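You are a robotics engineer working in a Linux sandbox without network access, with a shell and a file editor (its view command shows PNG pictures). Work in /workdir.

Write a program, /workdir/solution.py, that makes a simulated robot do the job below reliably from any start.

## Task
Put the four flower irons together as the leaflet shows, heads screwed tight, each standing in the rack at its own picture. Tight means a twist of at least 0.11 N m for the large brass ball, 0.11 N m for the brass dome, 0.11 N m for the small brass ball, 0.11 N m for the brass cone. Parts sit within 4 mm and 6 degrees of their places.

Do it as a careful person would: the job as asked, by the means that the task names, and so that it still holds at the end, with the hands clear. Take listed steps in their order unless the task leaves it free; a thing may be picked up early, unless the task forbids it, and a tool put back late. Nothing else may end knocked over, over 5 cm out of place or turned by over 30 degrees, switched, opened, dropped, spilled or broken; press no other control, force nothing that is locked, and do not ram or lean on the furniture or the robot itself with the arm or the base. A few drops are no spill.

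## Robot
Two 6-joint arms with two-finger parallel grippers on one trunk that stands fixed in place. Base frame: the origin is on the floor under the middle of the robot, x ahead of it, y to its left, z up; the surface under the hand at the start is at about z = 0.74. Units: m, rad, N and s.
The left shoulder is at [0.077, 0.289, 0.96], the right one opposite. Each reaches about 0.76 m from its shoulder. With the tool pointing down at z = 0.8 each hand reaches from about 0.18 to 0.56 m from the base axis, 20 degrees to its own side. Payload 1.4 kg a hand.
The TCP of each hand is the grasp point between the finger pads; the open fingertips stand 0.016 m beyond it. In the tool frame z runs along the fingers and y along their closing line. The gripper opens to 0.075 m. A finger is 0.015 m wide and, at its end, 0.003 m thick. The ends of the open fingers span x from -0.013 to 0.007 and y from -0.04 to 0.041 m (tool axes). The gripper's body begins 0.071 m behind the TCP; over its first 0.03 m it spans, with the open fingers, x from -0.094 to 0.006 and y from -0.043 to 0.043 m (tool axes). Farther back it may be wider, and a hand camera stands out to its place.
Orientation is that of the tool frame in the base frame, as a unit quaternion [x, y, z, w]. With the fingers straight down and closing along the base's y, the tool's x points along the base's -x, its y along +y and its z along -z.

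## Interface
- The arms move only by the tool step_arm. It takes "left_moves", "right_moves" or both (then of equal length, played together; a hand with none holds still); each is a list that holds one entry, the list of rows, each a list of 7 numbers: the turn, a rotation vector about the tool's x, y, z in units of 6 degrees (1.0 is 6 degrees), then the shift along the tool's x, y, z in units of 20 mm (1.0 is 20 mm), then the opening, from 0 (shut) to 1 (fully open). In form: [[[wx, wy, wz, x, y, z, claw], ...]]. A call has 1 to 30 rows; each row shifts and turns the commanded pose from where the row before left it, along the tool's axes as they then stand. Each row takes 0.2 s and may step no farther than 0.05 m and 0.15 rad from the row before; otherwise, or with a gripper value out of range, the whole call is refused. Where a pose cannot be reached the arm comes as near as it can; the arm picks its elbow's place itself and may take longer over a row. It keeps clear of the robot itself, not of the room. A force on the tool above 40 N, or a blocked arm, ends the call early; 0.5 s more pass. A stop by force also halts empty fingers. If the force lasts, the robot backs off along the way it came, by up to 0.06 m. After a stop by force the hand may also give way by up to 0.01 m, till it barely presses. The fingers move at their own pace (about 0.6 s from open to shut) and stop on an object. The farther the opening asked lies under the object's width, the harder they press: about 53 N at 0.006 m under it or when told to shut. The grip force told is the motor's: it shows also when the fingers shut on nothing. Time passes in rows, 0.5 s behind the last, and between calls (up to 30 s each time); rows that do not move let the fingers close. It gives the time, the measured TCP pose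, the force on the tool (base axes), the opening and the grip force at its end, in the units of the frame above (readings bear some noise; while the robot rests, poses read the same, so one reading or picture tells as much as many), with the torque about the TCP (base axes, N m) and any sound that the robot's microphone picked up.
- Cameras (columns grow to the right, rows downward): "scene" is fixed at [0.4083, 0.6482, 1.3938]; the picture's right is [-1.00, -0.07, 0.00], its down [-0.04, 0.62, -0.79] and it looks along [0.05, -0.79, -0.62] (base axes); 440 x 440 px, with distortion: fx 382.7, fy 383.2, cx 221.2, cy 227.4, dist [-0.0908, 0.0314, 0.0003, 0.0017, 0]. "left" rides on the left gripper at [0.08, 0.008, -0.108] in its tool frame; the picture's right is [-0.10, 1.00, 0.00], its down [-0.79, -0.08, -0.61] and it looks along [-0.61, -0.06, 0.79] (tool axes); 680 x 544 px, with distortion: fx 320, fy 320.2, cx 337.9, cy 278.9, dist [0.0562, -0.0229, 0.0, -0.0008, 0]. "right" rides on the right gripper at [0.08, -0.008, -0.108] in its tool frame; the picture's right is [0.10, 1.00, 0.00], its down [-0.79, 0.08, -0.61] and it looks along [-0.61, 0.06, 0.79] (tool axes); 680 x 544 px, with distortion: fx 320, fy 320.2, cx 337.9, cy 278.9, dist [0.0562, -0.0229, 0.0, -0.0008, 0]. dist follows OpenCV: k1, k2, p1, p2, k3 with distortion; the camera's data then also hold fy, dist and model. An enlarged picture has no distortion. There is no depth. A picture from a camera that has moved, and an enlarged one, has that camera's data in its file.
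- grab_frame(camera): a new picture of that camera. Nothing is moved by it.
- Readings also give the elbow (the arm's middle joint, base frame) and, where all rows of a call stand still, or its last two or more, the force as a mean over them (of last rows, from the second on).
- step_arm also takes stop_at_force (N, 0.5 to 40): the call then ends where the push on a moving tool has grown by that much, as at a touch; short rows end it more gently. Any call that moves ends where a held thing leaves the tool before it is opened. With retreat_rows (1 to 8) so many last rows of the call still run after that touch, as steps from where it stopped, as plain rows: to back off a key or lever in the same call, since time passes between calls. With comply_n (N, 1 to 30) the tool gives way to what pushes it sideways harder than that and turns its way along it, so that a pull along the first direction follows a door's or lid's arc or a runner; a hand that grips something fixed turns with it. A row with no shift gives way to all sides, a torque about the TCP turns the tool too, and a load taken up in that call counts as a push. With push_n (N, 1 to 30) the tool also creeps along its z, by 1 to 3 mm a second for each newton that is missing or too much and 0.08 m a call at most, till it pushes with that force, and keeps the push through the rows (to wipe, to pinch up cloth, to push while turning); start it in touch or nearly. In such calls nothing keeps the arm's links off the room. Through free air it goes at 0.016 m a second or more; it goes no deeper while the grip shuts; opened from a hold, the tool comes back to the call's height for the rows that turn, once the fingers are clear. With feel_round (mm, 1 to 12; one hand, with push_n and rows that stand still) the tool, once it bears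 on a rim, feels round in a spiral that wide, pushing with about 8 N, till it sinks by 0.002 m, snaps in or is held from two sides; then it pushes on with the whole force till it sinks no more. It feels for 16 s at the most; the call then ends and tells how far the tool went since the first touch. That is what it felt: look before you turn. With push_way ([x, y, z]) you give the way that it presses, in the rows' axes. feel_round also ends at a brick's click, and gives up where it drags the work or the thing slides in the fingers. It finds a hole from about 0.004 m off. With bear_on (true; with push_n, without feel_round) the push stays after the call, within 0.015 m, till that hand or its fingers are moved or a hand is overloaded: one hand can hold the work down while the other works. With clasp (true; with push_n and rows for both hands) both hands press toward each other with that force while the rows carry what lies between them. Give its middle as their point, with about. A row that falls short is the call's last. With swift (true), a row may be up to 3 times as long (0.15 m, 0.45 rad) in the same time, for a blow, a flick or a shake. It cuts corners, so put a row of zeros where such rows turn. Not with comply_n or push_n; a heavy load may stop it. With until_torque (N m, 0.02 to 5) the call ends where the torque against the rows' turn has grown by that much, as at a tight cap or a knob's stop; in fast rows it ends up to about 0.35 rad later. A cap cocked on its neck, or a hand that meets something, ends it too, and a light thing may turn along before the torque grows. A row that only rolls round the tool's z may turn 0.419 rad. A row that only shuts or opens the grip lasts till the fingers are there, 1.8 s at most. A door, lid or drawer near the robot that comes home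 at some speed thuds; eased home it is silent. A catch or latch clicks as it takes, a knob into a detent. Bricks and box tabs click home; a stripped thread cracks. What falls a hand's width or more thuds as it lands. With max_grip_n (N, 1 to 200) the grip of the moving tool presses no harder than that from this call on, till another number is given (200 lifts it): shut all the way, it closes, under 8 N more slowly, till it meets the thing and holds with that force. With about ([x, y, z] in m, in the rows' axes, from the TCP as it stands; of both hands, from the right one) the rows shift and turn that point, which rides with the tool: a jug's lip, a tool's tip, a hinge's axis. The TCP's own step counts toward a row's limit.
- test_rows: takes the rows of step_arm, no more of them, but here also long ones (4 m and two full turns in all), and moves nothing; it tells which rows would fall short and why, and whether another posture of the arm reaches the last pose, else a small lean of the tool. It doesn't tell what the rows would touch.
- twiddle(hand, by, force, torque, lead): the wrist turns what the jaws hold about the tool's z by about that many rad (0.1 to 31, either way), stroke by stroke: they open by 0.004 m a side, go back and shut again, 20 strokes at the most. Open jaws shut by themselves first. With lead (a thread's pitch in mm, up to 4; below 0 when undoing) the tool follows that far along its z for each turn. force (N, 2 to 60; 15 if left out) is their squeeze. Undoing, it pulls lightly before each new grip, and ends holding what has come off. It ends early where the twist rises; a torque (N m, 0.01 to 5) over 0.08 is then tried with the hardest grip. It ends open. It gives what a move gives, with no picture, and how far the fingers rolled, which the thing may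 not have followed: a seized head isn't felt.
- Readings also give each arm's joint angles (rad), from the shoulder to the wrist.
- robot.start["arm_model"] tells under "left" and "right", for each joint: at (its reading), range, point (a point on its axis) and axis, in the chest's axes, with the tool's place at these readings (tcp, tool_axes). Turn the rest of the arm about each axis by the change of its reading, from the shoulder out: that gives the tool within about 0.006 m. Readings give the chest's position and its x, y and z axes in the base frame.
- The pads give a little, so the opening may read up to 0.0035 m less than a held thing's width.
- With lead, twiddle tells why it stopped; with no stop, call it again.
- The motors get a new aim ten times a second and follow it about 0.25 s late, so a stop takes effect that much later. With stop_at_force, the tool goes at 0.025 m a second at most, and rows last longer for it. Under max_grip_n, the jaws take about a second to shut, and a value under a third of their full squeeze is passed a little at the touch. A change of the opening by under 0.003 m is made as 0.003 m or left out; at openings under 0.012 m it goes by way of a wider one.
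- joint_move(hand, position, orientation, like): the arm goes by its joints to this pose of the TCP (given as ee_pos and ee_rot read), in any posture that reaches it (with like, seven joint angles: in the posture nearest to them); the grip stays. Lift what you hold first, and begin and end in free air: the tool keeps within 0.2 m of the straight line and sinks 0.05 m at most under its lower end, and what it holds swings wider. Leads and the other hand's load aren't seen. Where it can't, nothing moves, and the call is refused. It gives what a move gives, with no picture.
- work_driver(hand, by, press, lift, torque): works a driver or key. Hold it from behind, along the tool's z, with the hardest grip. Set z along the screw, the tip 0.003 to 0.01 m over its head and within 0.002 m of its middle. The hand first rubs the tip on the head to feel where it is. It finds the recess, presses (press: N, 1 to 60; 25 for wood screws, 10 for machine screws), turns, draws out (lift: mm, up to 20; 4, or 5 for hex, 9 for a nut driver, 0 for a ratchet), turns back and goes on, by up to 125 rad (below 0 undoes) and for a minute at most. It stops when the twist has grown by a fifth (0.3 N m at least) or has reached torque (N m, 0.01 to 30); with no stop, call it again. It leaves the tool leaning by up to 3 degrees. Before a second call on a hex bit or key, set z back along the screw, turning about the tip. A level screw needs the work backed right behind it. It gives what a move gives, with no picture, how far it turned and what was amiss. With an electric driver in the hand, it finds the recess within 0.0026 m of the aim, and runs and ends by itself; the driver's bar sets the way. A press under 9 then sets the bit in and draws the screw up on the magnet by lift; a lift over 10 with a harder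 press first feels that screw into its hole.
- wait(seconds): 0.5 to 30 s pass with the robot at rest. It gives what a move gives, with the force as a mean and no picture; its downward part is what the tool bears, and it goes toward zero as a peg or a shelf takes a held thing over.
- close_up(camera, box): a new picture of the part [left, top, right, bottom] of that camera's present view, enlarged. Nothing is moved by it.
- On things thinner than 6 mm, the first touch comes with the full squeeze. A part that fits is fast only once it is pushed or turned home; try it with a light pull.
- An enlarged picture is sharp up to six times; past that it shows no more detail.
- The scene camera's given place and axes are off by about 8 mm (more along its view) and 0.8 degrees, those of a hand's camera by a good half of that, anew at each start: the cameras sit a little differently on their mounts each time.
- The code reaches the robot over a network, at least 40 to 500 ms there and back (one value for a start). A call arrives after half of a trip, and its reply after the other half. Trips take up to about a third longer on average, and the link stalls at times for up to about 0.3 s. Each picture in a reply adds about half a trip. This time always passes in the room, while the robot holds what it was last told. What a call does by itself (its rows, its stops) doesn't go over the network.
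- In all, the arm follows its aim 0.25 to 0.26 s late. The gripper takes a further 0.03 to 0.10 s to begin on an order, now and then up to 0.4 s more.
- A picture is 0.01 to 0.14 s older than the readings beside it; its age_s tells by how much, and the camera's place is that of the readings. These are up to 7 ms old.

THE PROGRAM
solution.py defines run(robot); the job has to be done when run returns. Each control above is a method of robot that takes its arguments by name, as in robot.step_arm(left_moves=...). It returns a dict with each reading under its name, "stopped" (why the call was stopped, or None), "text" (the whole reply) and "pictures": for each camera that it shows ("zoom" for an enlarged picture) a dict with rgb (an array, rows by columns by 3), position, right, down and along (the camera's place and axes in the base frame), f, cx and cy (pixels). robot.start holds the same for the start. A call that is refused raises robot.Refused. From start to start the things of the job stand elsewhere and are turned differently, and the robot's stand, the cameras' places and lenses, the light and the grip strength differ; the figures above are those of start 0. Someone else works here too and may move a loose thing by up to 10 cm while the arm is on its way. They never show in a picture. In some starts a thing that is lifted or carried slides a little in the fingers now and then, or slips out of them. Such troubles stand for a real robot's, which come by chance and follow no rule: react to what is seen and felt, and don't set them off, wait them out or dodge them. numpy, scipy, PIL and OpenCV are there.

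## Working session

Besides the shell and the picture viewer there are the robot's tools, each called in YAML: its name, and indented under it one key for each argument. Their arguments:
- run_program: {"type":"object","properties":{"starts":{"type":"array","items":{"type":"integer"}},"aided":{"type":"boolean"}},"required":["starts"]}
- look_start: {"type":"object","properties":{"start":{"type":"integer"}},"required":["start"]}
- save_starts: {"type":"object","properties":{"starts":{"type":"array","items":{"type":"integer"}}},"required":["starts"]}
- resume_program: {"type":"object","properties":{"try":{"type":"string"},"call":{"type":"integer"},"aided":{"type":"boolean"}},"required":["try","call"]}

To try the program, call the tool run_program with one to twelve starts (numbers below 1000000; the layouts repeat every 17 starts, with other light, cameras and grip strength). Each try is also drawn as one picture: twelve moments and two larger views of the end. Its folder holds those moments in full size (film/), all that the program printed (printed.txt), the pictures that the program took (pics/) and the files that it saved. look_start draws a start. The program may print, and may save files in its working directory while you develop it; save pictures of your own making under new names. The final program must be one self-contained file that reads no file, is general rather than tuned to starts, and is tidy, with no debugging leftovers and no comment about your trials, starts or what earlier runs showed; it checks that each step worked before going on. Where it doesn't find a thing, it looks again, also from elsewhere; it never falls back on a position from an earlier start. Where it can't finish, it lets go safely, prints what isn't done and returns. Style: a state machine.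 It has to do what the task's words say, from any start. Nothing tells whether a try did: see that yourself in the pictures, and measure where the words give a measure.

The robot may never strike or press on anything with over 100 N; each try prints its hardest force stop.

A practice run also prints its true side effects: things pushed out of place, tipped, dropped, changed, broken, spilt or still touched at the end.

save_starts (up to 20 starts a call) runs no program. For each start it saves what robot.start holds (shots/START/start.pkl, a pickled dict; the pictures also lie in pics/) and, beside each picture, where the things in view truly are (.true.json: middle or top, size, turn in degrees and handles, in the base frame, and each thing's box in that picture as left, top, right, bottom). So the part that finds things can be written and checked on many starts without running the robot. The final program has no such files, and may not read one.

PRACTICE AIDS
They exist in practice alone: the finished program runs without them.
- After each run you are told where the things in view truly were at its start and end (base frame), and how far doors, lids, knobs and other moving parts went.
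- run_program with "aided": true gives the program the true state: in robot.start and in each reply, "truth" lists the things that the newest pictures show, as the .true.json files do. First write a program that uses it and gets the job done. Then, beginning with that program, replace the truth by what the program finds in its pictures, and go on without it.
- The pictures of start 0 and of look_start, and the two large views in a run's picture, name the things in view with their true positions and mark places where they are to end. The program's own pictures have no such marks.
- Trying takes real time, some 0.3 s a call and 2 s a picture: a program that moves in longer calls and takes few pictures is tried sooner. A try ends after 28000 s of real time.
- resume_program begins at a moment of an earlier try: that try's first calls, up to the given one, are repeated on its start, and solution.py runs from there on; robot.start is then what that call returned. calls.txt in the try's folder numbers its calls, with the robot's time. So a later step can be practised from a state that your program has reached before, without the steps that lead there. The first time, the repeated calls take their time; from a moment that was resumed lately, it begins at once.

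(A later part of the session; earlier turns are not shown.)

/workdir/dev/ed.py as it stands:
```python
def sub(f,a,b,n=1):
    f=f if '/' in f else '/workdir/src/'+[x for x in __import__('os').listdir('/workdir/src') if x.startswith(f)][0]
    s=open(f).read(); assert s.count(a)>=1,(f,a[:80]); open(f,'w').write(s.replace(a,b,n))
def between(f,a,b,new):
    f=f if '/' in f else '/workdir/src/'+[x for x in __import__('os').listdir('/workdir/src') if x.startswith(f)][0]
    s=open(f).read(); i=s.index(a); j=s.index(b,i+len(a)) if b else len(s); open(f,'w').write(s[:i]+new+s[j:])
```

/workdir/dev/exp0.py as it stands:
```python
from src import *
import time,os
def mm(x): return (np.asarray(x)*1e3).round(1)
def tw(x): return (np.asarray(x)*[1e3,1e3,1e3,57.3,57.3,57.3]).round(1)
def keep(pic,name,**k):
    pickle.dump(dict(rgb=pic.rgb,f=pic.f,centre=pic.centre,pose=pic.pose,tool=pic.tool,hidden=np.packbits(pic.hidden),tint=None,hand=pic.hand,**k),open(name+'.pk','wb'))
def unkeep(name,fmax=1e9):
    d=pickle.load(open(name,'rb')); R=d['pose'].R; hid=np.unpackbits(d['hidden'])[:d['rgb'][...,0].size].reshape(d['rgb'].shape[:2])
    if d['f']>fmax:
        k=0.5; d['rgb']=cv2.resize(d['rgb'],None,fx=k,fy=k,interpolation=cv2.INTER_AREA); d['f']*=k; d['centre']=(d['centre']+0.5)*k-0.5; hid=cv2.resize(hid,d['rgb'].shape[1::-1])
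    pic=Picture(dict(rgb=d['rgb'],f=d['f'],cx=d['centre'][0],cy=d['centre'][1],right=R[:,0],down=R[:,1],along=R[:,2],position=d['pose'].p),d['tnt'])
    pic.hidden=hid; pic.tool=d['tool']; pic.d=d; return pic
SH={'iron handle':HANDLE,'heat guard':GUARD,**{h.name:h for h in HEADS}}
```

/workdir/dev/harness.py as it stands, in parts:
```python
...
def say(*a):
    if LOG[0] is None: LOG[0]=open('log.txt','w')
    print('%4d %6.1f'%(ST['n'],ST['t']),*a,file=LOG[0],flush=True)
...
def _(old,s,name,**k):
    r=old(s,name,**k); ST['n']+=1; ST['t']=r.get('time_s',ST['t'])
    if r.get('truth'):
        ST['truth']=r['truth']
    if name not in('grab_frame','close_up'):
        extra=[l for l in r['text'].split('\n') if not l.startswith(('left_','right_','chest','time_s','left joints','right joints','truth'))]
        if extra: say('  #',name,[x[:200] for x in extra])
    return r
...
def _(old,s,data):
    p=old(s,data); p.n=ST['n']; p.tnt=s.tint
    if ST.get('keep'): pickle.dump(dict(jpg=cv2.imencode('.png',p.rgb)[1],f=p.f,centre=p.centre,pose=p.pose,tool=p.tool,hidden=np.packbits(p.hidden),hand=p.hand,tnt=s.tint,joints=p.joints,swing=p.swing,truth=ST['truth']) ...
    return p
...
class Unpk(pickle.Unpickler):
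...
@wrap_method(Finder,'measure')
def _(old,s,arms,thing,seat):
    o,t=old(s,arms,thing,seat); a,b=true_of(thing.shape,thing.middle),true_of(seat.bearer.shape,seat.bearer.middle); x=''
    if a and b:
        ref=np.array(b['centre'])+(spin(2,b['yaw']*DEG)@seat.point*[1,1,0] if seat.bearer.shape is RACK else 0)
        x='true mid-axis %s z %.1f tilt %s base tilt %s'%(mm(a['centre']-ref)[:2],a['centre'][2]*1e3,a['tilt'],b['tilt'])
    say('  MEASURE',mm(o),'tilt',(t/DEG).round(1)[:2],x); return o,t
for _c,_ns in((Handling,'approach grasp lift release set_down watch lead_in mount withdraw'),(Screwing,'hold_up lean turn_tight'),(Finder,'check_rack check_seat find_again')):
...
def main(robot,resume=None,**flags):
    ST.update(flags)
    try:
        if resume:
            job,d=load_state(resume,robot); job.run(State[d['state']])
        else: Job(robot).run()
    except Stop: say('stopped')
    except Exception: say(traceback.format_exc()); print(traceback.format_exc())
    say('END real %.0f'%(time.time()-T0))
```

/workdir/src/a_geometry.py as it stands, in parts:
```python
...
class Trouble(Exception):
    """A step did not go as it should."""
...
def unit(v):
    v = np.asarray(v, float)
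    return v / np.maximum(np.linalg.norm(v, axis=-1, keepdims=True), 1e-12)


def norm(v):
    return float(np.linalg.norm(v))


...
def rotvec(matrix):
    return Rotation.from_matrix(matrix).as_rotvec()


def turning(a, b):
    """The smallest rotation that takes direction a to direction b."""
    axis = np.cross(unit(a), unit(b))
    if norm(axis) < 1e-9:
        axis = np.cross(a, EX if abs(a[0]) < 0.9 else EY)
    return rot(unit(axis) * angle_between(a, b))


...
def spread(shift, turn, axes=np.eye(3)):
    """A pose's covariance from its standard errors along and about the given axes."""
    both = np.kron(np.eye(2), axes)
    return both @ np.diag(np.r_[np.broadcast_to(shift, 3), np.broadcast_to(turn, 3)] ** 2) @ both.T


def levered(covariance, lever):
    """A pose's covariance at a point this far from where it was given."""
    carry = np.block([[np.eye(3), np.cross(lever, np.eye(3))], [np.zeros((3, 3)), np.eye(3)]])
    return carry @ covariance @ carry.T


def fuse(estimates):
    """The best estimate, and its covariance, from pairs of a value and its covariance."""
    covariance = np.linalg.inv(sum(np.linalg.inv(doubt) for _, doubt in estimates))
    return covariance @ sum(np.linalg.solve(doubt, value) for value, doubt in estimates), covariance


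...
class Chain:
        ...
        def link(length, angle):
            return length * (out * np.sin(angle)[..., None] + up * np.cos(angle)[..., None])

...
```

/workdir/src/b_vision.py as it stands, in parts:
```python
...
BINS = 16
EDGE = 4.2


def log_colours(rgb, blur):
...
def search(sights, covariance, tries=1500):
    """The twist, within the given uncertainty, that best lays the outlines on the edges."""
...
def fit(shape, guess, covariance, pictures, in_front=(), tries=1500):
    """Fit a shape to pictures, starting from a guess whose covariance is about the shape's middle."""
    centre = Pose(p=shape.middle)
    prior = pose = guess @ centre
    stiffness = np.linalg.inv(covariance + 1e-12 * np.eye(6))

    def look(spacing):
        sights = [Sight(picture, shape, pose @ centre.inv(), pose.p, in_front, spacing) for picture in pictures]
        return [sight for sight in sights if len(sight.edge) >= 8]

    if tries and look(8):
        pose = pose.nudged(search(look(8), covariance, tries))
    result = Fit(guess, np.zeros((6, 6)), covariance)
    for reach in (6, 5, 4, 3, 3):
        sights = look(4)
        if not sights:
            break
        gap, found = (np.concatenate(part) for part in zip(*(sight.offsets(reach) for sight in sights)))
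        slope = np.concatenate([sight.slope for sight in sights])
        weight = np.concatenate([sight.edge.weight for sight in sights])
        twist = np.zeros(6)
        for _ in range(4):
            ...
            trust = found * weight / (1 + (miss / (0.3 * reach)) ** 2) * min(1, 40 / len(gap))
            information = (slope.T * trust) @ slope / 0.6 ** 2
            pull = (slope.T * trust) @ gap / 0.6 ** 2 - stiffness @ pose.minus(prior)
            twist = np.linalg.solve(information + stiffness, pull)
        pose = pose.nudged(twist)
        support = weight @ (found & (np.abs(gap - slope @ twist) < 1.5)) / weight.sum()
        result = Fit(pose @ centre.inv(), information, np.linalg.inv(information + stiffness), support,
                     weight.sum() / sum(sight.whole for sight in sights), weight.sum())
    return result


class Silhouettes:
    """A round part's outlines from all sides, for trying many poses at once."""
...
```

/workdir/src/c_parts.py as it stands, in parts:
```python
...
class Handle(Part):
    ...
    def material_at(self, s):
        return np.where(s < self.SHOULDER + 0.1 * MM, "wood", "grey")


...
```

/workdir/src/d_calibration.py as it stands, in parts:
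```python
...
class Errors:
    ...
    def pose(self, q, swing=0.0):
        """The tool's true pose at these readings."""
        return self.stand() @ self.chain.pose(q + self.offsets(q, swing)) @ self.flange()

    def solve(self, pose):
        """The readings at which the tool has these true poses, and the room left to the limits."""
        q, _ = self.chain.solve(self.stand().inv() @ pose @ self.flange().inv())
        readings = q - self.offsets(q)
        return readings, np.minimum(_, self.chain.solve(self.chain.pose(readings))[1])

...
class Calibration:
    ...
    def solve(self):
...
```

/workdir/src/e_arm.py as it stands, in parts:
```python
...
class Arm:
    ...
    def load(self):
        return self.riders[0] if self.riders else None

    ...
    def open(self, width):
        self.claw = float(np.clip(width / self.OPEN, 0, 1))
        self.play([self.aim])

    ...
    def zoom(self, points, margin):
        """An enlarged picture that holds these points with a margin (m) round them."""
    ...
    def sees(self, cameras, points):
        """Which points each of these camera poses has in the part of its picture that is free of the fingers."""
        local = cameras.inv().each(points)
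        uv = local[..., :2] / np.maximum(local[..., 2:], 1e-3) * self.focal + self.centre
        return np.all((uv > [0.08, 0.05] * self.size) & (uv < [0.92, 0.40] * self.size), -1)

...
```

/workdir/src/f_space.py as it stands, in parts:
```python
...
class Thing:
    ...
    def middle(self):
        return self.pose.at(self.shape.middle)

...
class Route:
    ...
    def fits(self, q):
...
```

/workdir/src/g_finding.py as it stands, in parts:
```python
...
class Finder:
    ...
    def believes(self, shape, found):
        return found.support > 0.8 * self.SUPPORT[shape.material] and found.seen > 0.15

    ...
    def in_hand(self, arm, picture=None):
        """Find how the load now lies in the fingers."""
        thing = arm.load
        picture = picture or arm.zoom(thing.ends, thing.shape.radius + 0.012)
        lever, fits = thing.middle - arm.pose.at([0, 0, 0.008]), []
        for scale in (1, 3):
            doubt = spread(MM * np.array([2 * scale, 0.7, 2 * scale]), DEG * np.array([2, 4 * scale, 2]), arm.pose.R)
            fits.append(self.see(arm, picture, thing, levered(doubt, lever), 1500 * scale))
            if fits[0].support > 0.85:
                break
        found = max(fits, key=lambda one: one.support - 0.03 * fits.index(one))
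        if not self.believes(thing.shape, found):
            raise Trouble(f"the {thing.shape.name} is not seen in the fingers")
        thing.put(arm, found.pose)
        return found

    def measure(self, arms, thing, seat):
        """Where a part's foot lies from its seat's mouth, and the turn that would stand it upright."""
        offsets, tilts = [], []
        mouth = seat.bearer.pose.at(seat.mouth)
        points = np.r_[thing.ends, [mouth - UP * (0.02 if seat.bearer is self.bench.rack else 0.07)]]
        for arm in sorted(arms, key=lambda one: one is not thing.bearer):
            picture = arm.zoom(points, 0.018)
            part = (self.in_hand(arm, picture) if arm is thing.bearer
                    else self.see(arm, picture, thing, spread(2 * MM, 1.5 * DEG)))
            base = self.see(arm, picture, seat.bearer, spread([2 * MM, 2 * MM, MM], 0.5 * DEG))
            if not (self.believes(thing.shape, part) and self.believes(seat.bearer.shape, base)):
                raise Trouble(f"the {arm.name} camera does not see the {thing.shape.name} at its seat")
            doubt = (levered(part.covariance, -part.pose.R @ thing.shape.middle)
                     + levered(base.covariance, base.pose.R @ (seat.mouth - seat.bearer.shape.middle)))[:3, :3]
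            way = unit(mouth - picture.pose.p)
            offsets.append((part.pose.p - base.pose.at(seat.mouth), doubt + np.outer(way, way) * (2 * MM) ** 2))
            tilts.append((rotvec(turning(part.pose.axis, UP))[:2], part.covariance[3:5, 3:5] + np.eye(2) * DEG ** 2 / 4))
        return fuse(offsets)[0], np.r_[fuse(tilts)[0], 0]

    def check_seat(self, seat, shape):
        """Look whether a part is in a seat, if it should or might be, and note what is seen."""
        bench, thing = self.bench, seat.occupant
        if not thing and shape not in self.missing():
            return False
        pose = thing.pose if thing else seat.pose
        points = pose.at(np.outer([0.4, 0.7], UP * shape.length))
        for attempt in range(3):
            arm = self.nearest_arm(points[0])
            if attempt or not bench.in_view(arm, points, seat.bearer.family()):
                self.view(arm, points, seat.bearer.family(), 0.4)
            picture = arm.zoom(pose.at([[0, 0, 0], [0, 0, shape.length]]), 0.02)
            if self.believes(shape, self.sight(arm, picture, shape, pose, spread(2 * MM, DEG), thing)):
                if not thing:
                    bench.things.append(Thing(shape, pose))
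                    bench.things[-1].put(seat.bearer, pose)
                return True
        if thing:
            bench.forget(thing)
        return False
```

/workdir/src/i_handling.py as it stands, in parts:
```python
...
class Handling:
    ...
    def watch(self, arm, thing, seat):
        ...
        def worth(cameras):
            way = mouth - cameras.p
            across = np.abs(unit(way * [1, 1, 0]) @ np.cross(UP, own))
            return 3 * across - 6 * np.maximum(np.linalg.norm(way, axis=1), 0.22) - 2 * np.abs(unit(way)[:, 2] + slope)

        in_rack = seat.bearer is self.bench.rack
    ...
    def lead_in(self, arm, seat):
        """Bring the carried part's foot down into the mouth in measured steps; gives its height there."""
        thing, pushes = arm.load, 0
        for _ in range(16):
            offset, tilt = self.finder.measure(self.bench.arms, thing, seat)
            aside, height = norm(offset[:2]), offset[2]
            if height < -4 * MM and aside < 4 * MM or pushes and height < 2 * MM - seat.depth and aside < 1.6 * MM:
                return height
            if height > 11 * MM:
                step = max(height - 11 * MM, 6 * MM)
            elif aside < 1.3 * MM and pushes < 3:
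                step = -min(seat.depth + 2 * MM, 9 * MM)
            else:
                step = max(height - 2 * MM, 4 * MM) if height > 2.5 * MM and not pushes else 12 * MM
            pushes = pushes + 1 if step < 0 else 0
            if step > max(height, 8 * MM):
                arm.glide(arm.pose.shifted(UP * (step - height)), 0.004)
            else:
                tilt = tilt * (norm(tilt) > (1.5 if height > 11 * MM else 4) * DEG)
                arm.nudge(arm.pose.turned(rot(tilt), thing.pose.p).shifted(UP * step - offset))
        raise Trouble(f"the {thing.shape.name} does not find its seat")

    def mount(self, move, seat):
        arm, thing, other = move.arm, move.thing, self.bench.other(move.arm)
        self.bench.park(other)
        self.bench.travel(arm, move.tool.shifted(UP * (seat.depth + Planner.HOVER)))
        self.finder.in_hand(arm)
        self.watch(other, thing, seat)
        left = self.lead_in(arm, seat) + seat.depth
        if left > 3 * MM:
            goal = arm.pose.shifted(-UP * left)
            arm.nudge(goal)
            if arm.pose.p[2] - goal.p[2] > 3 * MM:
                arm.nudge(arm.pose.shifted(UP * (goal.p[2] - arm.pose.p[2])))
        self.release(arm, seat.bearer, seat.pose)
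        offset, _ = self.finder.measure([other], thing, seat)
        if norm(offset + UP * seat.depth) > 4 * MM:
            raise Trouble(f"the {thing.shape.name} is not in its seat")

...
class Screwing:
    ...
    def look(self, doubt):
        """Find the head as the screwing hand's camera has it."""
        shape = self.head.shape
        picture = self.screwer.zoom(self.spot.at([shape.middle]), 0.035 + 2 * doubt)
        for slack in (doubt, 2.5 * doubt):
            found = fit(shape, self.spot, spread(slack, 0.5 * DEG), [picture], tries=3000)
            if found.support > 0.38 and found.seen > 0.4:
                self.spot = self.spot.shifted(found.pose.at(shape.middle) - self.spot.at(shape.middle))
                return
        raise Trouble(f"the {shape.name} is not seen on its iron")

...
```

```bash
cd /workdir; python3 - <<'E'
import sys; sys.path.insert(0,'dev')
from ed import *
sub('c','''        return np.where(s < self.SHOULDER + 0.1 * MM, "wood", "grey")''','''        return np.select([s < 0.072, s < self.SHOULDER + 0.1 * MM], ["wood", "any"], "grey")''')
sub('b','''    """Fit a shape to pictures, starting from a guess whose covariance is about the shape's middle."""''',
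'''    """Fit a shape to pictures from a guess (its covariance about the shape's middle), which stays if none fits."""''')
sub('b','''    result = Fit(guess, np.zeros((6, 6)), covariance)
''','''    result = unseen = Fit(guess, np.zeros((6, 6)), covariance)
''')
sub('b','''    return result


class Silh''','''    return result if result.support > FAINT else unseen


class Silh''')
sub('b','EDGE = 4.2\n','EDGE = 4.2\nFAINT = 0.38\n')
sub('i','if found.support > 0.38 and found.seen > 0.4:','if found.seen > 0.4:')
sub('g','''        if not self.believes(thing.shape, found):
            raise Trouble(f"the {thing.shape.name} is not seen in the fingers")''','''        if not found.support:
            raise Trouble(f"the {thing.shape.name} is not seen in the fingers")''')
between('g','    def measure','    def check_seat','''    def measure(self, thing, seat):
        """Where a part's foot lies from its seat's mouth, how surely, and the turn that would stand it upright."""
        offsets, tilts, both_seen = [], [], False
        mouth = seat.bearer.pose.at(seat.mouth)
        points = np.r_[thing.ends, [mouth - UP * (0.02 if seat.bearer is self.bench.rack else 0.07)]]
        for arm in sorted(self.bench.arms, key=lambda one: one is not thing.bearer):
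            picture = arm.zoom(points, 0.018)
            part = (self.in_hand(arm, picture) if arm is thing.bearer
                    else self.see(arm, picture, thing, spread(2 * MM, 1.5 * DEG)))
            if not part.support:
                continue
            base = self.see(arm, picture, seat.bearer, spread([2 * MM, 2 * MM, MM], 0.5 * DEG))
            both_seen |= base.seen > 0.1
            doubt = (levered(part.covariance, -part.pose.R @ thing.shape.middle)
                     + levered(base.covariance, base.pose.R @ (seat.mouth - seat.bearer.shape.middle)))[:3, :3]
            way = unit(mouth - picture.pose.p)
            offsets.append((part.pose.p - base.pose.at(seat.mouth), doubt + np.outer(way, way) * (2 * MM) ** 2))
            tilts.append((rotvec(turning(part.pose.axis, UP))[:2], part.covariance[3:5, 3:5] + np.eye(2) * DEG ** 2 / 4))
        if not both_seen:
            raise Trouble(f"the cameras do not see the {thing.shape.name} at its seat")
        return *fuse(offsets), np.r_[fuse(tilts)[0], 0]

''')
sub('i','offset, tilt = self.finder.measure(self.bench.arms, thing, seat)','offset, _, tilt = self.finder.measure(thing, seat)')
sub('i','''        offset, _ = self.finder.measure([other], thing, seat)
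        if norm(offset + UP * seat.depth) > 4 * MM:''','''        offset, doubt, _ = self.finder.measure(thing, seat)
        miss = offset + UP * seat.depth
        if miss @ np.linalg.solve(doubt + np.eye(3) * MM ** 2, miss) > 12:''')
sub('i','''            return 3 * across - 6 * np.maximum(np.linalg.norm(way, axis=1), 0.22) - 2 * np.abs(unit(way)[:, 2] + slope)
''','''            return (3 * across - 6 * np.maximum(np.linalg.norm(way, axis=1), 0.22) - 2 * np.abs(unit(way)[:, 2] + slope)
                    + 0.4 * arm.sees(cameras, thing.ends)[:, 1])
''')
h='/workdir/dev/harness.py'
sub(h,'''def _(old,s,arms,thing,seat):
    o,t=old(s,arms,thing,seat);''','''def _(old,s,thing,seat):
    o,C,t=old(s,thing,seat);''')
sub(h,"say('  MEASURE',mm(o),'tilt',(t/DEG).round(1)[:2],x); return o,t","say('  MEASURE',mm(o),'sd',mm(np.sqrt(np.diag(C))),'tilt',(t/DEG).round(1)[:2],x); return o,C,t")
sub(h,'''    try:
        if resume:''','''    try:
        if robot.start['time_s']>1: resume=find_pickle(robot)
        if resume:''')
open(h,'a').write('''def find_pickle(robot):
    t=robot.start['time_s']
    for lg in sorted(glob.glob('/workdir/runs/*/log.txt'),reverse=True):
        for l in open(lg):
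            w=l.split()
            if len(w)>3 and w[2]=='STATE' and abs(float(w[1])-t)<0.3:
                f=os.path.dirname(lg)+'/s%04d_%s.pkl'%(int(w[0]),w[3])
                if os.path.exists(f):
                    r=Unpk(open(f,'rb')).load()[0].bench.arms[0].link.readings
                    if all(norm(np.array(r[k])-robot.start[k])<0.002 for k in('left_ee_pos','right_ee_pos')): print('resumed',f); return f
    raise Exception('no pickle at %s'%t)
''')
E
python3 -c "import solution"; grep -n "STATE" runs/026_start3/log.txt | tail -8; tail -3 runs/026_start3/calls.txt | cut -c1-200
```

```text
246: 148  293.8 STATE inspect | handle for the small brass ball | real 220
258: 152  301.8 STATE place | handle for the small brass ball | real 229
307: 172  331.4 STATE recover | handle for the small brass ball | real 260
310: 174  334.5 STATE inspect | handle for the small brass ball | real 261
325: 179  341.1 STATE choose | handle for the small brass ball | real 268
328: 180  347.1 STATE pick | handle for the brass dome | real 270
347: 191  365.3 STATE place | handle for the brass dome | real 283
384: 204  388.1 STATE recover | handle for the brass dome | real 308
202 385.6 s close_up
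203 388.1 s step_arm
204 388.4 s close_up
```

run_program:
  starts: [0,3]
  aided: true

```text
start 0: the program ran to its end; ended at 1148 s after 641 calls; force stops 0; side effects: iron large is still touched; picture: runs/027_start0/film.png
truly, at the start (base frame, m): iron rack middle [0.597, -0.013, 0.764], turned -89.0 degrees; iron handle middle [0.459, 0.218, 0.757], turned -102.0 degrees; heat guard middle [0.338, -0.24, 0.757], turned 10.0 degrees; iron handle middle [0.448, 0.164, 0.757], turned -102.0 degrees; heat guard middle [0.622, -0.266, 0.757], turned -33.0 degrees; iron handle middle [0.438, 0.113, 0.757], turned -102.0 degrees; heat guard middle [0.601, -0.37, 0.757], turned 88.0 degrees; iron handle middle [0.427, 0.059, 0.757], turned -102.0 degrees; heat guard middle [0.493, -0.368, 0.757], turned 124.0 degrees; large brass ball middle [0.434, -0.181, 0.762], turned 20.0 degrees; brass dome middle [0.505, -0.037, 0.755], turned 98.0 degrees; small brass ball middle [0.349, -0.168, 0.749], turned 114.0 degrees; brass cone middle [0.4, -0.013, 0.749], turned -152.0 degrees; peg board middle [0.435, -0.178, 0.748], turned -84.0 degrees; handle rest middle [0.422, 0.143, 0.745], turned -102.0 degrees; stem sleeve middle [0.364, 0.35, 0.759], turned -90.0 degrees
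truly, at the end (base frame, m): iron rack middle [0.597, -0.013, 0.764], turned -89.0 degrees; iron handle middle [0.598, -0.049, 0.822], turned -100.0 degrees; heat guard middle [0.596, 0.093, 0.869], turned 49.0 degrees; iron handle middle [0.6, -0.119, 0.822], turned -146.0 degrees; heat guard middle [0.598, -0.048, 0.869], turned -55.0 degrees; iron handle middle [0.597, 0.022, 0.822], turned -100.0 degrees; heat guard middle [0.6, -0.118, 0.869], turned 129.0 degrees; iron handle middle [0.595, 0.092, 0.822], turned -76.0 degrees; heat guard middle [0.596, 0.022, 0.869], turned 155.0 degrees; large brass ball middle [0.587, 0.087, 0.929], turned 163.0 degrees; brass dome middle [0.505, -0.037, 0.755], turned 98.0 degrees; small brass ball middle [0.349, -0.168, 0.749], turned 114.0 degrees; brass cone middle [0.396, -0.007, 0.749], turned 151.0 degrees; leaflet middle [0.786, 0.056, 0.873], turned -97.0 degrees; handle rest middle [0.422, 0.142, 0.745], turned -102.0 degrees; peg board middle [0.435, -0.178, 0.748], turned -84.0 degrees
guard for the small brass ball: stopped in row 9 (right hand): the held thing left the tool; the commanded pose is now the measured one
guard for the brass cone: the guard is no longer where it lay
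setting the large brass ball on: the large brass ball is not seen in the fingers

start 3: the program ran to its end; ended at 913 s after 498 calls; force stops 0; side effects: iron handle3 is still touched; picture: runs/027_start3/film.png
truly, at the start (base frame, m): iron rack middle [0.563, -0.016, 0.764], turned -86.0 degrees; iron handle middle [0.377, 0.276, 0.757], turned -76.0 degrees; heat guard middle [0.411, 0.02, 0.757], turned -171.0 degrees; iron handle middle [0.39, 0.223, 0.757], turned -76.0 degrees; heat guard middle [0.267, 0.128, 0.757], turned -63.0 degrees; iron handle middle [0.403, 0.173, 0.757], turned -76.0 degrees; heat guard middle [0.308, -0.354, 0.757], turned -25.0 degrees; iron handle middle [0.416, 0.119, 0.757], turned -76.0 degrees; heat guard middle [0.548, -0.217, 0.757], turned 147.0 degrees; large brass ball middle [0.471, -0.07, 0.754], turned 70.0 degrees; brass dome middle [0.318, -0.283, 0.755], turned -65.0 degrees; small brass ball middle [0.282, -0.177, 0.749], turned -158.0 degrees; brass cone middle [0.294, -0.04, 0.749], turned 43.0 degrees; handle rest middle [0.376, 0.193, 0.745], turned -76.0 degrees; peg board middle [0.418, -0.16, 0.748], turned -90.0 degrees; stem sleeve middle [0.314, 0.4, 0.759], turned -90.0 degrees
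truly, at the end (base frame, m): iron rack middle [0.563, -0.016, 0.764], turned -86.0 degrees; iron handle middle [0.569, -0.121, 0.822], turned -127.0 degrees; heat guard middle [0.348, 0.073, 0.903], turned -142.0 degrees; iron handle middle [0.565, -0.051, 0.822], turned -122.0 degrees; heat guard middle [0.566, -0.051, 0.869], turned -122.0 degrees; iron handle middle [0.56, 0.019, 0.822], turned -119.0 degrees; heat guard middle [0.569, -0.121, 0.869], turned 33.0 degrees; iron handle middle [0.355, 0.066, 0.857], turned -148.0 degrees; heat guard middle [0.56, 0.019, 0.869], turned -171.0 degrees; large brass ball middle [0.342, 0.077, 0.945], turned 130.0 degrees; small brass ball middle [0.282, -0.177, 0.749], turned -158.0 degrees; brass cone middle [0.294, -0.04, 0.749], turned 43.0 degrees; handle rest middle [0.376, 0.194, 0.745], turned -76.0 degrees; peg board middle [0.418, -0.16, 0.748], turned -90.0 degrees; stem sleeve middle [0.314, 0.4, 0.759], turned -90.0 degrees; flower heart middle [0.314, 0.45, 0.756], turned -90.0 degrees
handle for the brass dome: the fingers do not get round the handle
screwing the large brass ball tight: the large brass ball is not seen on its iron
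screwing the large brass ball tight: the large brass ball is not seen on its iron
screwing the large brass ball tight: the large brass ball is not seen on its iron
```

```bash
cd /workdir; cat > dev/lg.py <<'E'
import sys,re
d,a,b=sys.argv[1],int(sys.argv[2]),int(sys.argv[3]); skip=sys.argv[4] if len(sys.argv)>4 else 'zzzz'
out=[]
for l in open('/workdir/runs/%s/log.txt'%d):
    w=l.split()
    if w and w[0].isdigit() and not a<=int(w[0])<=b: continue
    if re.search(skip,l): continue
    l=re.sub(r'\s+',' ',l.strip()).replace('[ ','[').replace(' ]',']'); l=re.sub(r'^(\d+) [\d.]+ ',r'\1 ',l); l=re.sub(r'(?<![\d.])-0\.(?=[ \]])','0',l); l=re.sub(r'(\d)\.(?=[ \]])',r'\1',l)
    print(l[:230])
E
grep -h "STATE\|TROUBLE" runs/027_start0/log.txt | cut -c1-150 | grep -v "STATE choose\|STATE place"; echo; grep -h "TROUBLE" runs/027_start3/log.txt | cut -c1-200
```

```text
   0    0.0 STATE calibrate | set up | real 0
  41   93.0 STATE survey | set up | real 61
 145  248.1 STATE pick | handle for the brass cone | real 210
 175  307.2 STATE pick | handle for the small brass ball | real 267
 226  390.1 STATE pick | handle for the brass dome | real 358
 268  466.0 STATE pick | handle for the large brass ball | real 437
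 286  508.1 STATE pick | handle for the large brass ball | real 469
 351  618.6 STATE pick | guard for the large brass ball | real 565
 392  693.8 STATE pick | guard for the brass dome | real 629
 420  755.2 STATE pick | guard for the small brass ball | real 680
 430  773.6 TROUBLE stopped in row 9 (right hand): the held thing left the tool; the commanded pose is now the measured one [('pick', 139), ('lift', 3
 430  773.6 STATE recover | guard for the small brass ball | real 690
 433  777.3 STATE inspect | guard for the small brass ball | real 693
 451  802.7 STATE survey | guard for the small brass ball | real 715
 455  812.8 STATE pick | guard for the small brass ball | real 723
 486  876.8 STATE pick | guard for the brass cone | real 796
 489  885.2 TROUBLE the guard is no longer where it lay [('pick', 129)]
 489  885.2 STATE recover | guard for the brass cone | real 800
 492  891.2 STATE inspect | guard for the brass cone | real 803
 508  915.2 STATE survey | guard for the brass cone | real 822
 593 1050.8 STATE pick | guard for the brass cone | real 964
 627 1114.9 STATE pick | setting the large brass ball on | real 1037
 641 1146.6 TROUBLE the large brass ball is not seen in the fingers [('place', 155), ('mount', 96), ('in_hand', 287)]
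 641 1146.6 STATE recover | setting the large brass ball on | real 1063

 190  345.8 TROUBLE the fingers do not get round the handle [('pick', 138), ('grasp', 20)]
 461  855.5 TROUBLE the large brass ball is not seen on its iron [('screw', 144), ('run', 230), ('look', 167)]
 480  886.5 TROUBLE the large brass ball is not seen on its iron [('screw', 144), ('run', 228), ('look', 167)]
 498  912.4 TROUBLE the large brass ball is not seen on its iron [('screw', 144), ('run', 228), ('look', 167)]
```

```bash
cd /workdir; python3 dev/lg.py 027_start0 175 351 'fit#|in hand|>|STATE' | head -150
```

```text
175 sweep r 1 to [292.4 -360.4 989.1] miss [-2.5 0.4 0.9 0.1 0.1 0.3]
175 plan handle for the small brass ball left cost 4.7 handle mid [457 215.5 758.6] tilt 91 head -11 tool [479.7 211 768.6] tilt 9 az 169 place None
177 sweep l 1 to [483.3 212.9 807.2] miss [0.3 -2.6 -3.8 -0.1 0.3 -0.3]
179 glide l want [-3.7 -2.5 -39.7 0.1 1.1 -1.7] miss [1.6 -2.2 -0.6 0.1 -0.2 -0.2] F [-8.1 1.9 1.3]
180 nudge l want [1.6 -2.2 -0.6 0.1 -0.2 -0.2] got [0.9 -2.5 -0.4 0.3 -0.2 -0.4] F [-5.3 1.5 0.7]
181 shut l 40 got 35.6 F [3.1 -1.1 0.1] T [-0.05 0 -0.03] w 21.5
182 glide l want [0 0 22 0 0 0] miss [1 -0.6 0.4 -0.3 -0.1 -0.1] F [4 -1.4 -1.1]
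183 leaving left cost 0.3 handle mid [456.2 215.7 778.2] tilt 89 head -13 tool [584.7 -47.9 844.6] tilt 79 az -24 place None
184 sweep l 3 to [585.9 -46.8 907] miss [-1.2 -1.1 -4.9 0.6 0.2 -0.3]
186 sweep r 1 to [567.5 -152 959.6] miss [-0.4 5.1 0.1 0.3 -0.2 0.4]
188 MEASURE [4.7 -3.4 23.9] sd [0.8 0.7 1.1] tilt [2.5 3.2] true mid-axis [0.4 0] z 881.0 tilt 5 base tilt 0
189 nudge l want [0.5 -0.7 -10.2 2.5 3.2 0] got [-0.9 0.1 -11 2.8 3.1 0] F [-2.8 1.6 0.3]
191 MEASURE [-1.9 0.7 13.9] sd [0.5 0.4 0.7] tilt [-0.5 0.4] true mid-axis [-1.6 1] z 870.0 tilt 1 base tilt 0
192 nudge l want [1.9 -0.7 -7.9 0 0 0] got [0.9 -1 -9.3 0.3 0.5 -0.1] F [-2.3 1.4 0.7]
194 MEASURE [-1.4 0.3 4.2] sd [0.2 0.2 0.3] tilt [-0.7 -0.1] true mid-axis [-0.6 0] z 860.0 tilt 1 base tilt 0
195 nudge l want [1.4 -0.3 -0.2 0 0 0] got [0.8 -0.2 -1.5 0 0 0] F [-3.3 2.6 0.8]
197 MEASURE [-0.6 -0.1 3] sd [0.2 0.2 0.3] tilt [-0.8 0.1] true mid-axis [-0.6 0] z 859.0 tilt 1 base tilt 0
198 nudge l want [0.6 0.1 -12 0 0 0] got [2.3 -1.7 -4.8 -0.6 -0.7 0] F [-1 1.1 3]
200 MEASURE [-0.3 -1.5 -0.8] sd [0.2 0.2 0.3] tilt [-0.9 -1.1] true mid-axis [1.4 -2] z 855.0 tilt 1 base tilt 0
201 glide l want [0 0 12.8 0 0 0] miss [1.1 -0.9 3.1 -0.4 -0.2 0.1] F [-0.2 -0.2 -1.4]
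203 MEASURE [-1.4 -0.7 8.3] sd [0.4 0.4 0.6] tilt [-1.2 -1.2] true mid-axis [0.4 -1] z 864.0 tilt 1 base tilt 0
204 nudge l want [1.4 0.7 -2 0 0 0] got [1.9 -0.9 2.9 -0.2 -0.3 0] F [-0.4 -0.6 -0.3]
206 MEASURE [1.4 -2 11] sd [0.5 0.4 0.7] tilt [-0.9 -0.7] true mid-axis [2.4 -2] z 867.0 tilt 0 base tilt 0
207 nudge l want [-1.4 2 -5 0 0 0] got [-1.8 0 -3.2 -0.1 0 -0.4] F [1 -1.5 0.4]
209 MEASURE [-1 -1.8 7.9] sd [0.5 0.4 0.6] tilt [-1 -0.8] true mid-axis [1.4 -1] z 863.0 tilt 0 base tilt 0
210 nudge l want [1 1.8 -2 0 0 0] got [0.4 2.8 -2 0.1 0.2 0.1] F [0.1 -0.6 0.1]
212 MEASURE [-0.5 0.6 5.3] sd [0.3 0.3 0.4] tilt [-0.9 -1] true mid-axis [1.4 1] z 861.0 tilt 0 base tilt 0
213 nudge l want [0.5 -0.6 -14.3 0 0 0] got [1.5 -1.1 -7.1 -0.6 -0.8 0] F [-1.4 0.4 1.7]
215 MEASURE [0.1 -0.2 -0.4] sd [0.2 0.2 0.3] tilt [-1.1 -1] true mid-axis [2.4 0] z 855.0 tilt 1 base tilt 0
216 nudge l want [-0.1 0.2 -8.6 0 0 0] got [0.7 -0.6 -9 -0.2 -0.2 -0.1] F [0.1 0.1 1.1]
218 MEASURE [-1.2 0.3 -9.2] sd [0.4 0.3 0.4] tilt [-1.2 -2.9] true mid-axis [2.4 -1] z 846.0 tilt 2 base tilt 0
219 nudge l want [0 0 -26.3 0 0 0] got [0 0.2 -24.5 -0.2 0 0] F [-3 2.3 4.1]
222 glide l want [-26.8 12.2 19 0 0 0] miss [-0.2 -3.5 1.5 -0.5 -0.4 0.1] F [2.1 -0.9 0]
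224 MEASURE [0 0.6 -34.2] sd [0.2 0.2 0.3] tilt [-0.9 0.2] true mid-axis [0.4 0] z 822.0 tilt 0 base tilt 0
225 sweep l 2 to [288.3 358.1 987.6] miss [1.7 2 2.5 0 -0.8 -0.2]
226 sweep r 1 to [292.9 -358.9 989.5] miss [-3 -1.1 0.5 -0.4 0.3 0.1]
226 plan handle for the brass dome left cost 6.0 handle mid [434.8 109.6 759] tilt 90 head -12 tool [456.5 104.9 769.5] tilt 4 az 168 place None
228 sweep l 1 to [457.3 107.2 806.8] miss [0.8 -2.7 -2.3 -0.2 0.2 0]
230 glide l want [-0.2 -2 -39.3 0.3 2.5 -0.3] miss [0.8 -1.3 -1 -0.2 0.2 0] F [-6 3.1 -0.9]
231 nudge l want [0.8 -1.3 -1 -0.2 0.2 0] got [0.8 -0.4 -1.6 0.1 0.1 0.1] F [-10.6 4.4 1]
232 shut l 40 got 35.4 F [5 -3 0.9] T [-0.01 -0.04 0.03] w 21.4
233 glide l want [0 0 22 0 0 0] miss [1.6 -0.3 0.4 0.1 -0.1 0] F [3.7 -1.7 -2.9]
234 leaving left cost 2.6 handle mid [434.1 109.2 779.2] tilt 92 head -13 tool [581.9 18.4 844.3] tilt 86 az 1 place None
235 sweep l 3 to [582.7 20.4 906.4] miss [-0.8 -1.9 -4.6 0.2 0.2 -0.3]
237 sweep r 1 to [580.6 -104.1 962.6] miss [-1.1 3.4 -2.2 0.2 0.1 0.8]
239 MEASURE [7.8 0.8 25.2] sd [0.4 1.1 1] tilt [0.5 5.1] true mid-axis [0.6 2] z 882.0 tilt 6 base tilt 0
240 nudge l want [0.3 -1.6 -9.7 0.5 5.1 0] got [-0.5 -3.7 -12.4 0.6 4.9 -0.1] F [-0.5 0.7 -1.4]
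242 MEASURE [-1.2 -2.4 11.6] sd [0.4 1.1 1] tilt [-0.1 0.1] true mid-axis [-1.4 -2] z 868.0 tilt 1 base tilt 0
243 nudge l want [1.2 2.4 -5.6 0 0 0] got [0.3 1.3 -3.5 0 0.4 -0.6] F [-1.8 0.4 0.4]
245 MEASURE [-1.7 -1.7 8.6] sd [0.4 1.1 1] tilt [-0.2 -0.2] true mid-axis [-1.4 -1] z 866.0 tilt 0 base tilt 0
246 nudge l want [1.7 1.7 -2 0 0 0] got [1.1 1.9 -2.4 0.1 0.1 0.1] F [-1.3 1.2 1.2]
248 MEASURE [-0.6 0.4 6] sd [0.4 1.1 1] tilt [-0.2 -0.4] true mid-axis [-0.4 1] z 863.0 tilt 0 base tilt 0
249 nudge l want [0.6 -0.4 -15 0 0 0] got [2.9 -0.4 -8.3 -0.7 -1.1 0.4] F [-3 1 1.3]
251 MEASURE [-0.1 -2.9 0.5] sd [0.3 0.8 0.6] tilt [0.6 -1.5] true mid-axis [1.6 1] z 855.0 tilt 1 base tilt 0
252 glide l want [0 0 11.5 0 0 0] miss [0 -0.1 0.7 -0.1 0.1 0.2] F [1 -1.1 -2.2]
254 MEASURE [0.5 -1 8] sd [0.4 1 1] tilt [0.7 -1.6] true mid-axis [1.6 0] z 865.0 tilt 1 base tilt 0
255 nudge l want [-0.5 1 -17 0 0 0] got [-0.7 0.8 -12.2 -0.1 0 0.1] F [-0.6 0 0.5]
257 MEASURE [-0.4 -0.1 -2.2] sd [0.5 1.2 0.5] tilt [0.4 -1.5] true mid-axis [0.6 1] z 852.0 tilt 1 base tilt 0
258 nudge l want [0.4 0.1 -6.8 0 0 0] got [0.1 -0.4 -7.8 -0.1 -0.1 -0.1] F [-0.1 -0.7 1]
260 MEASURE [0.4 1 -9] sd [0.1 0.2 0.4] tilt [0.6 -1.6] true mid-axis [1.6 1] z 846.0 tilt 1 base tilt 0
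261 nudge l want [0 0 -26.5 0 0 0] got [-0.1 0.4 -24.3 -0.1 -0.1 0] F [-2 0.7 1.9]
264 glide l want [-30.7 -0.3 16.8 0 0 0] miss [-0.3 -1.8 1.9 -0.5 -0.3 -0.4] F [5.1 -3.8 -4.7]
266 MEASURE [0.3 0.2 -33.8] sd [0.2 0.3 0.3] tilt [-0.4 -0.8] true mid-axis [0.6 0] z 822.0 tilt 0 base tilt 0
267 sweep l 2 to [290.2 358.9 990.2] miss [-0.3 1.1 -0.2 -0.1 -0.7 -0.1]
268 sweep r 1 to [291.9 -358.5 990] miss [-2 -1.5 0 -0.2 0.1 -0.2]
268 plan handle for the large brass ball right cost 8.2 handle mid [423.2 56.2 758.9] tilt 90 head -12 tool [444.9 47.9 768.6] tilt 22 az 100 place None
270 sweep r 1 to [450.1 35.9 802.8] miss [-3.6 2.7 -0.5 0.4 0.3 0.4]
273 sweep r 1 to [410.5 57 796] miss [-2.4 3.6 6.5 0.4 -0.4 0.1]
275 glide r want [0.5 3.1 -27.8 0.2 -1.7 -0.3] miss [-3.2 2.7 3.9 0.2 -0.1 0.4] F [6 6.6 -1.6]
276 nudge r want [-3.2 2.7 3.9 0.2 -0.1 0.4] got [-3.7 2.3 3.5 0.3 -0.1 0.3] F [9.8 9 -2.6]
277 shut r 40 got 36.7 F [-7.6 -8.6 0.6] T [0.03 -0.06 0.05] w 21.4
278 glide r want [0 0 22 0 0 0] miss [-1.1 -1 1.9 -0.1 0.3 0.2] F [-1.4 -0.4 -1.1]
279 leaving right cost 9.4 handle mid [422.5 57.1 779.8] tilt 90 head -13 tool [535.3 -287.7 760.7] tilt 12 az -89 place [535 -230.5 751.4]
280 sweep r 2 to [536.9 -285.8 782.6] miss [-1.7 -1.9 0.1 0 0.2 -0.3]
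282 glide r want [-1.6 -1.9 -21.3 0 0.1 -0.3] miss [-1.5 -0.4 0.1 0 0 0.1] F [0.9 0.2 -0.3]
285 glide r want [0 5.2 34.6 0 0 0] miss [-0.1 3.4 4.1 0 -0.2 0.4] F [-0.3 -0.6 -1.1]
286 sweep r 1 to [291.8 -359.2 987] miss [-1.9 -0.7 3 0.1 0 0.2]
286 plan handle for the large brass ball right cost 1.8 handle mid [535.5 -299.7 751.5] tilt 90 head -90 tool [535.5 -294.4 761.1] tilt 24 az 90 place None
288 sweep r 1 to [536.6 -307.6 797.3] miss [-1.1 2.9 -2.8 0.2 0.3 0]
290 glide r want [-1.8 16 -36.2 0 0 0.4] miss [-1.2 3.7 0.5 0.2 0.1 0.6] F [0.4 0 0.9]
291 nudge r want [-1.2 3.7 0.5 0.2 0.1 0.6] got [-1.6 5.1 0.2 0.5 0.4 0.8] F [-4.6 0.8 1]
292 nudge r want [0.4 -1.4 0.4 -0.3 -0.3 -0.2] got [0 -0.5 -1.5 -0.4 -0.3 -0.1] F [0.7 -1.9 0.1]
293 nudge r want [0.5 -0.9 1.9 0 0 -0.1] got [0.1 0.1 1.8 0 0.1 0] F [0.6 -0.8 -1.5]
294 shut r 40 got 36.0 F [1.6 0.3 0.5] T [0 0.01 -0.02] w 21.5
295 glide r want [0 0 22 0 0 0] miss [-1.2 1 0 0 0.1 0.3] F [11.6 -2.6 -2.7]
296 leaving right cost 0.3 handle mid [533.7 -299.4 776.8] tilt 86 head -90 tool [584.4 86.4 814.9] tilt 62 az 26 place None
297 sweep r 3 to [588.2 82.8 873.5] miss [-3.8 3.6 -1.1 -0.2 -0.1 0.7]
299 sweep l 1 to [470.6 155.9 849.3] miss [-1.2 -2.2 -1.9 -0.2 0.1 -0.7]
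301 MEASURE [5.5 -1.2 25] sd [0.1 0.1 0.2] tilt [0.5 -2.5] true mid-axis [8.8 0] z 882.0 tilt 3 base tilt 0
302 nudge r want [-8.2 0.6 -11.5 0.5 -2.5 0] got [-8.9 -0.6 -17 0 -2.1 0] F [-1.1 -1.4 0.1]
304 MEASURE [-1.2 -1.8 8] sd [0.1 0.1 0.1] tilt [0.1 -0.2] true mid-axis [-1.2 -1] z 865.0 tilt 1 base tilt 0
305 nudge r want [1.2 1.8 -2 0 0 0] got [0.4 1 1.1 0.3 -0.2 0.1] F [-5.3 -5 1.5]
307 MEASURE [0.4 -0.4 10.1] sd [0.1 0.1 0.1] tilt [-0.2 0.1] true mid-axis [-0.2 0] z 867.0 tilt 0 base tilt 0
308 nudge r want [-0.4 0.4 -19.1 0 0 0] got [1.5 1.6 -12.1 0.2 -0.4 -0.2] F [-2.5 -1.9 2.8]
310 MEASURE [1.6 1.5 -1.9] sd [0.1 0.1 0.2] tilt [0 0.5] true mid-axis [0.8 1] z 855.0 tilt 0 base tilt 0
311 glide r want [0 0 13.9 0 0 0] miss [-0.6 -0.7 3 0.1 0 0] F [0.5 0.9 -1.9]
313 MEASURE [2.1 1.9 7.8] sd [0.1 0.1 0.1] tilt [-0.1 0.3] true mid-axis [1.8 2] z 865.0 tilt 0 base tilt 0
314 nudge r want [-2.1 -1.9 -2 0 0 0] got [-2.1 -1.8 -0.6 0 0 0] F [2.7 3 -0.4]
316 MEASURE [-0.3 0 7.2] sd [0.1 0.1 0.1] tilt [-0.1 0.2] true mid-axis [-0.2 0] z 865.0 tilt 0 base tilt 0
317 nudge r want [0.3 0 -16.2 0 0 0] got [0.6 0.9 -9.9 0.4 -0.3 0] F [0.4 -0.1 -0.4]
319 MEASURE [1.4 1.4 -2.1] sd [0.1 0.1 0.2] tilt [-1.2 0.6] true mid-axis [0.8 1] z 855.0 tilt 0 base tilt 0
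320 glide r want [0 0 14.1 0 0 0] miss [-1.7 1.1 4.3 0.2 -0.2 0.2] F [-0.2 -0.5 -2.2]
322 MEASURE [1.9 0.4 7.3] sd [0.1 0.1 0.1] tilt [-0.3 0.3] true mid-axis [1.8 1] z 865.0 tilt 0 base tilt 0
323 nudge r want [-1.9 -0.4 -2 0 0 0] got [-1 -1.7 -1.9 -0.1 0.1 -0.1] F [7.2 6.4 -1.7]
325 MEASURE [0.3 -1 4.8] sd [0.1 0.1 0.1] tilt [-0.1 0.1] true mid-axis [-0.2 -1] z 862.0 tilt 0 base tilt 0
326 nudge r want [-0.3 1 -13.8 0 0 0] got [0.2 1 -6.4 0.4 -0.6 0] F [0.7 0 -0.3]
328 MEASURE [1.9 0.3 -0.3] sd [0.1 0.1 0.1] tilt [-0.6 0.9] true mid-axis [0.8 0] z 857.0 tilt 1 base tilt 0
329 glide r want [0 0 12.3 0 0 0] miss [0.2 -0.7 3.6 0 -0.3 0.1] F [2.1 1.3 -2]
331 MEASURE [1.4 0 7.6] sd [0.1 0.1 0.1] tilt [-0.6 0.4] true mid-axis [0.8 0] z 865.0 tilt 0 base tilt 0
332 nudge r want [-1.4 0 -2 0 0 0] got [0.1 -1.1 0.2 0 -0.1 -0.2] F [4 2.5 -1.9]
334 MEASURE [1.4 -0.8 7.8] sd [0.1 0.1 0.1] tilt [-0.5 0.6] true mid-axis [0.8 -1] z 865.0 tilt 0 base tilt 0
335 nudge r want [-1.4 0.8 -2 0 0 0] got [-0.1 0.2 -0.5 0.2 -0.3 0] F [6.2 3.7 -0.8]
337 MEASURE [1.8 -0.4 7.9] sd [0.1 0.1 0.1] tilt [-0.8 0.9] true mid-axis [0.8 -1] z 865.0 tilt 1 base tilt 0
338 nudge r want [-1.8 0.4 -2 0 0 0] got [-1.8 0.2 -2.7 -0.1 0.1 0] F [-5.7 -5.8 1.7]
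340 MEASURE [-0.3 -0.3 5.6] sd [0.1 0.1 0.1] tilt [0 1.2] true mid-axis [-1.2 -1] z 863.0 tilt 1 base tilt 0
341 nudge r want [0.3 0.3 -14.6 0 0 0] got [0.3 0.5 -11.8 0.2 -0.2 0] F [-1.4 -0.9 0.6]
343 MEASURE [0.5 1 -4.1] sd [0.1 0.1 0.3] tilt [-0.1 1.3] true mid-axis [-1.2 0] z 851.0 tilt 1 base tilt 0
344 nudge r want [0 0 -31.4 0 0 0] got [-0.6 0.3 -29.8 -0.1 0 -0.1] F [-2.8 -2.5 2.9]
347 glide r want [-23.8 -11 23.2 0 0 0] miss [-3.4 3.8 3.2 0.2 -0.1 0.4] F [2.4 2.6 -0.6]
349 MEASURE [0.4 1.3 -34] sd [0.2 0.2 0.3] tilt [-0.4 0.1] true mid-axis [-0.2 0] z 822.0 tilt 0 base tilt 0
350 sweep l 1 to [289.3 359.1 988.8] miss [0.7 1 1.3 0.2 -0.4 0.5]
351 sweep r 2 to [291.5 -359.3 987.8] miss [-1.6 -0.6 2.2 0 -0.2 0]
351 plan guard for the large brass ball left cost 1.7 guard mid [331.3 -240.6 756.6] tilt 0 head 30 tool [330.1 -238.4 767.7] tilt 40 az -60 place None
```

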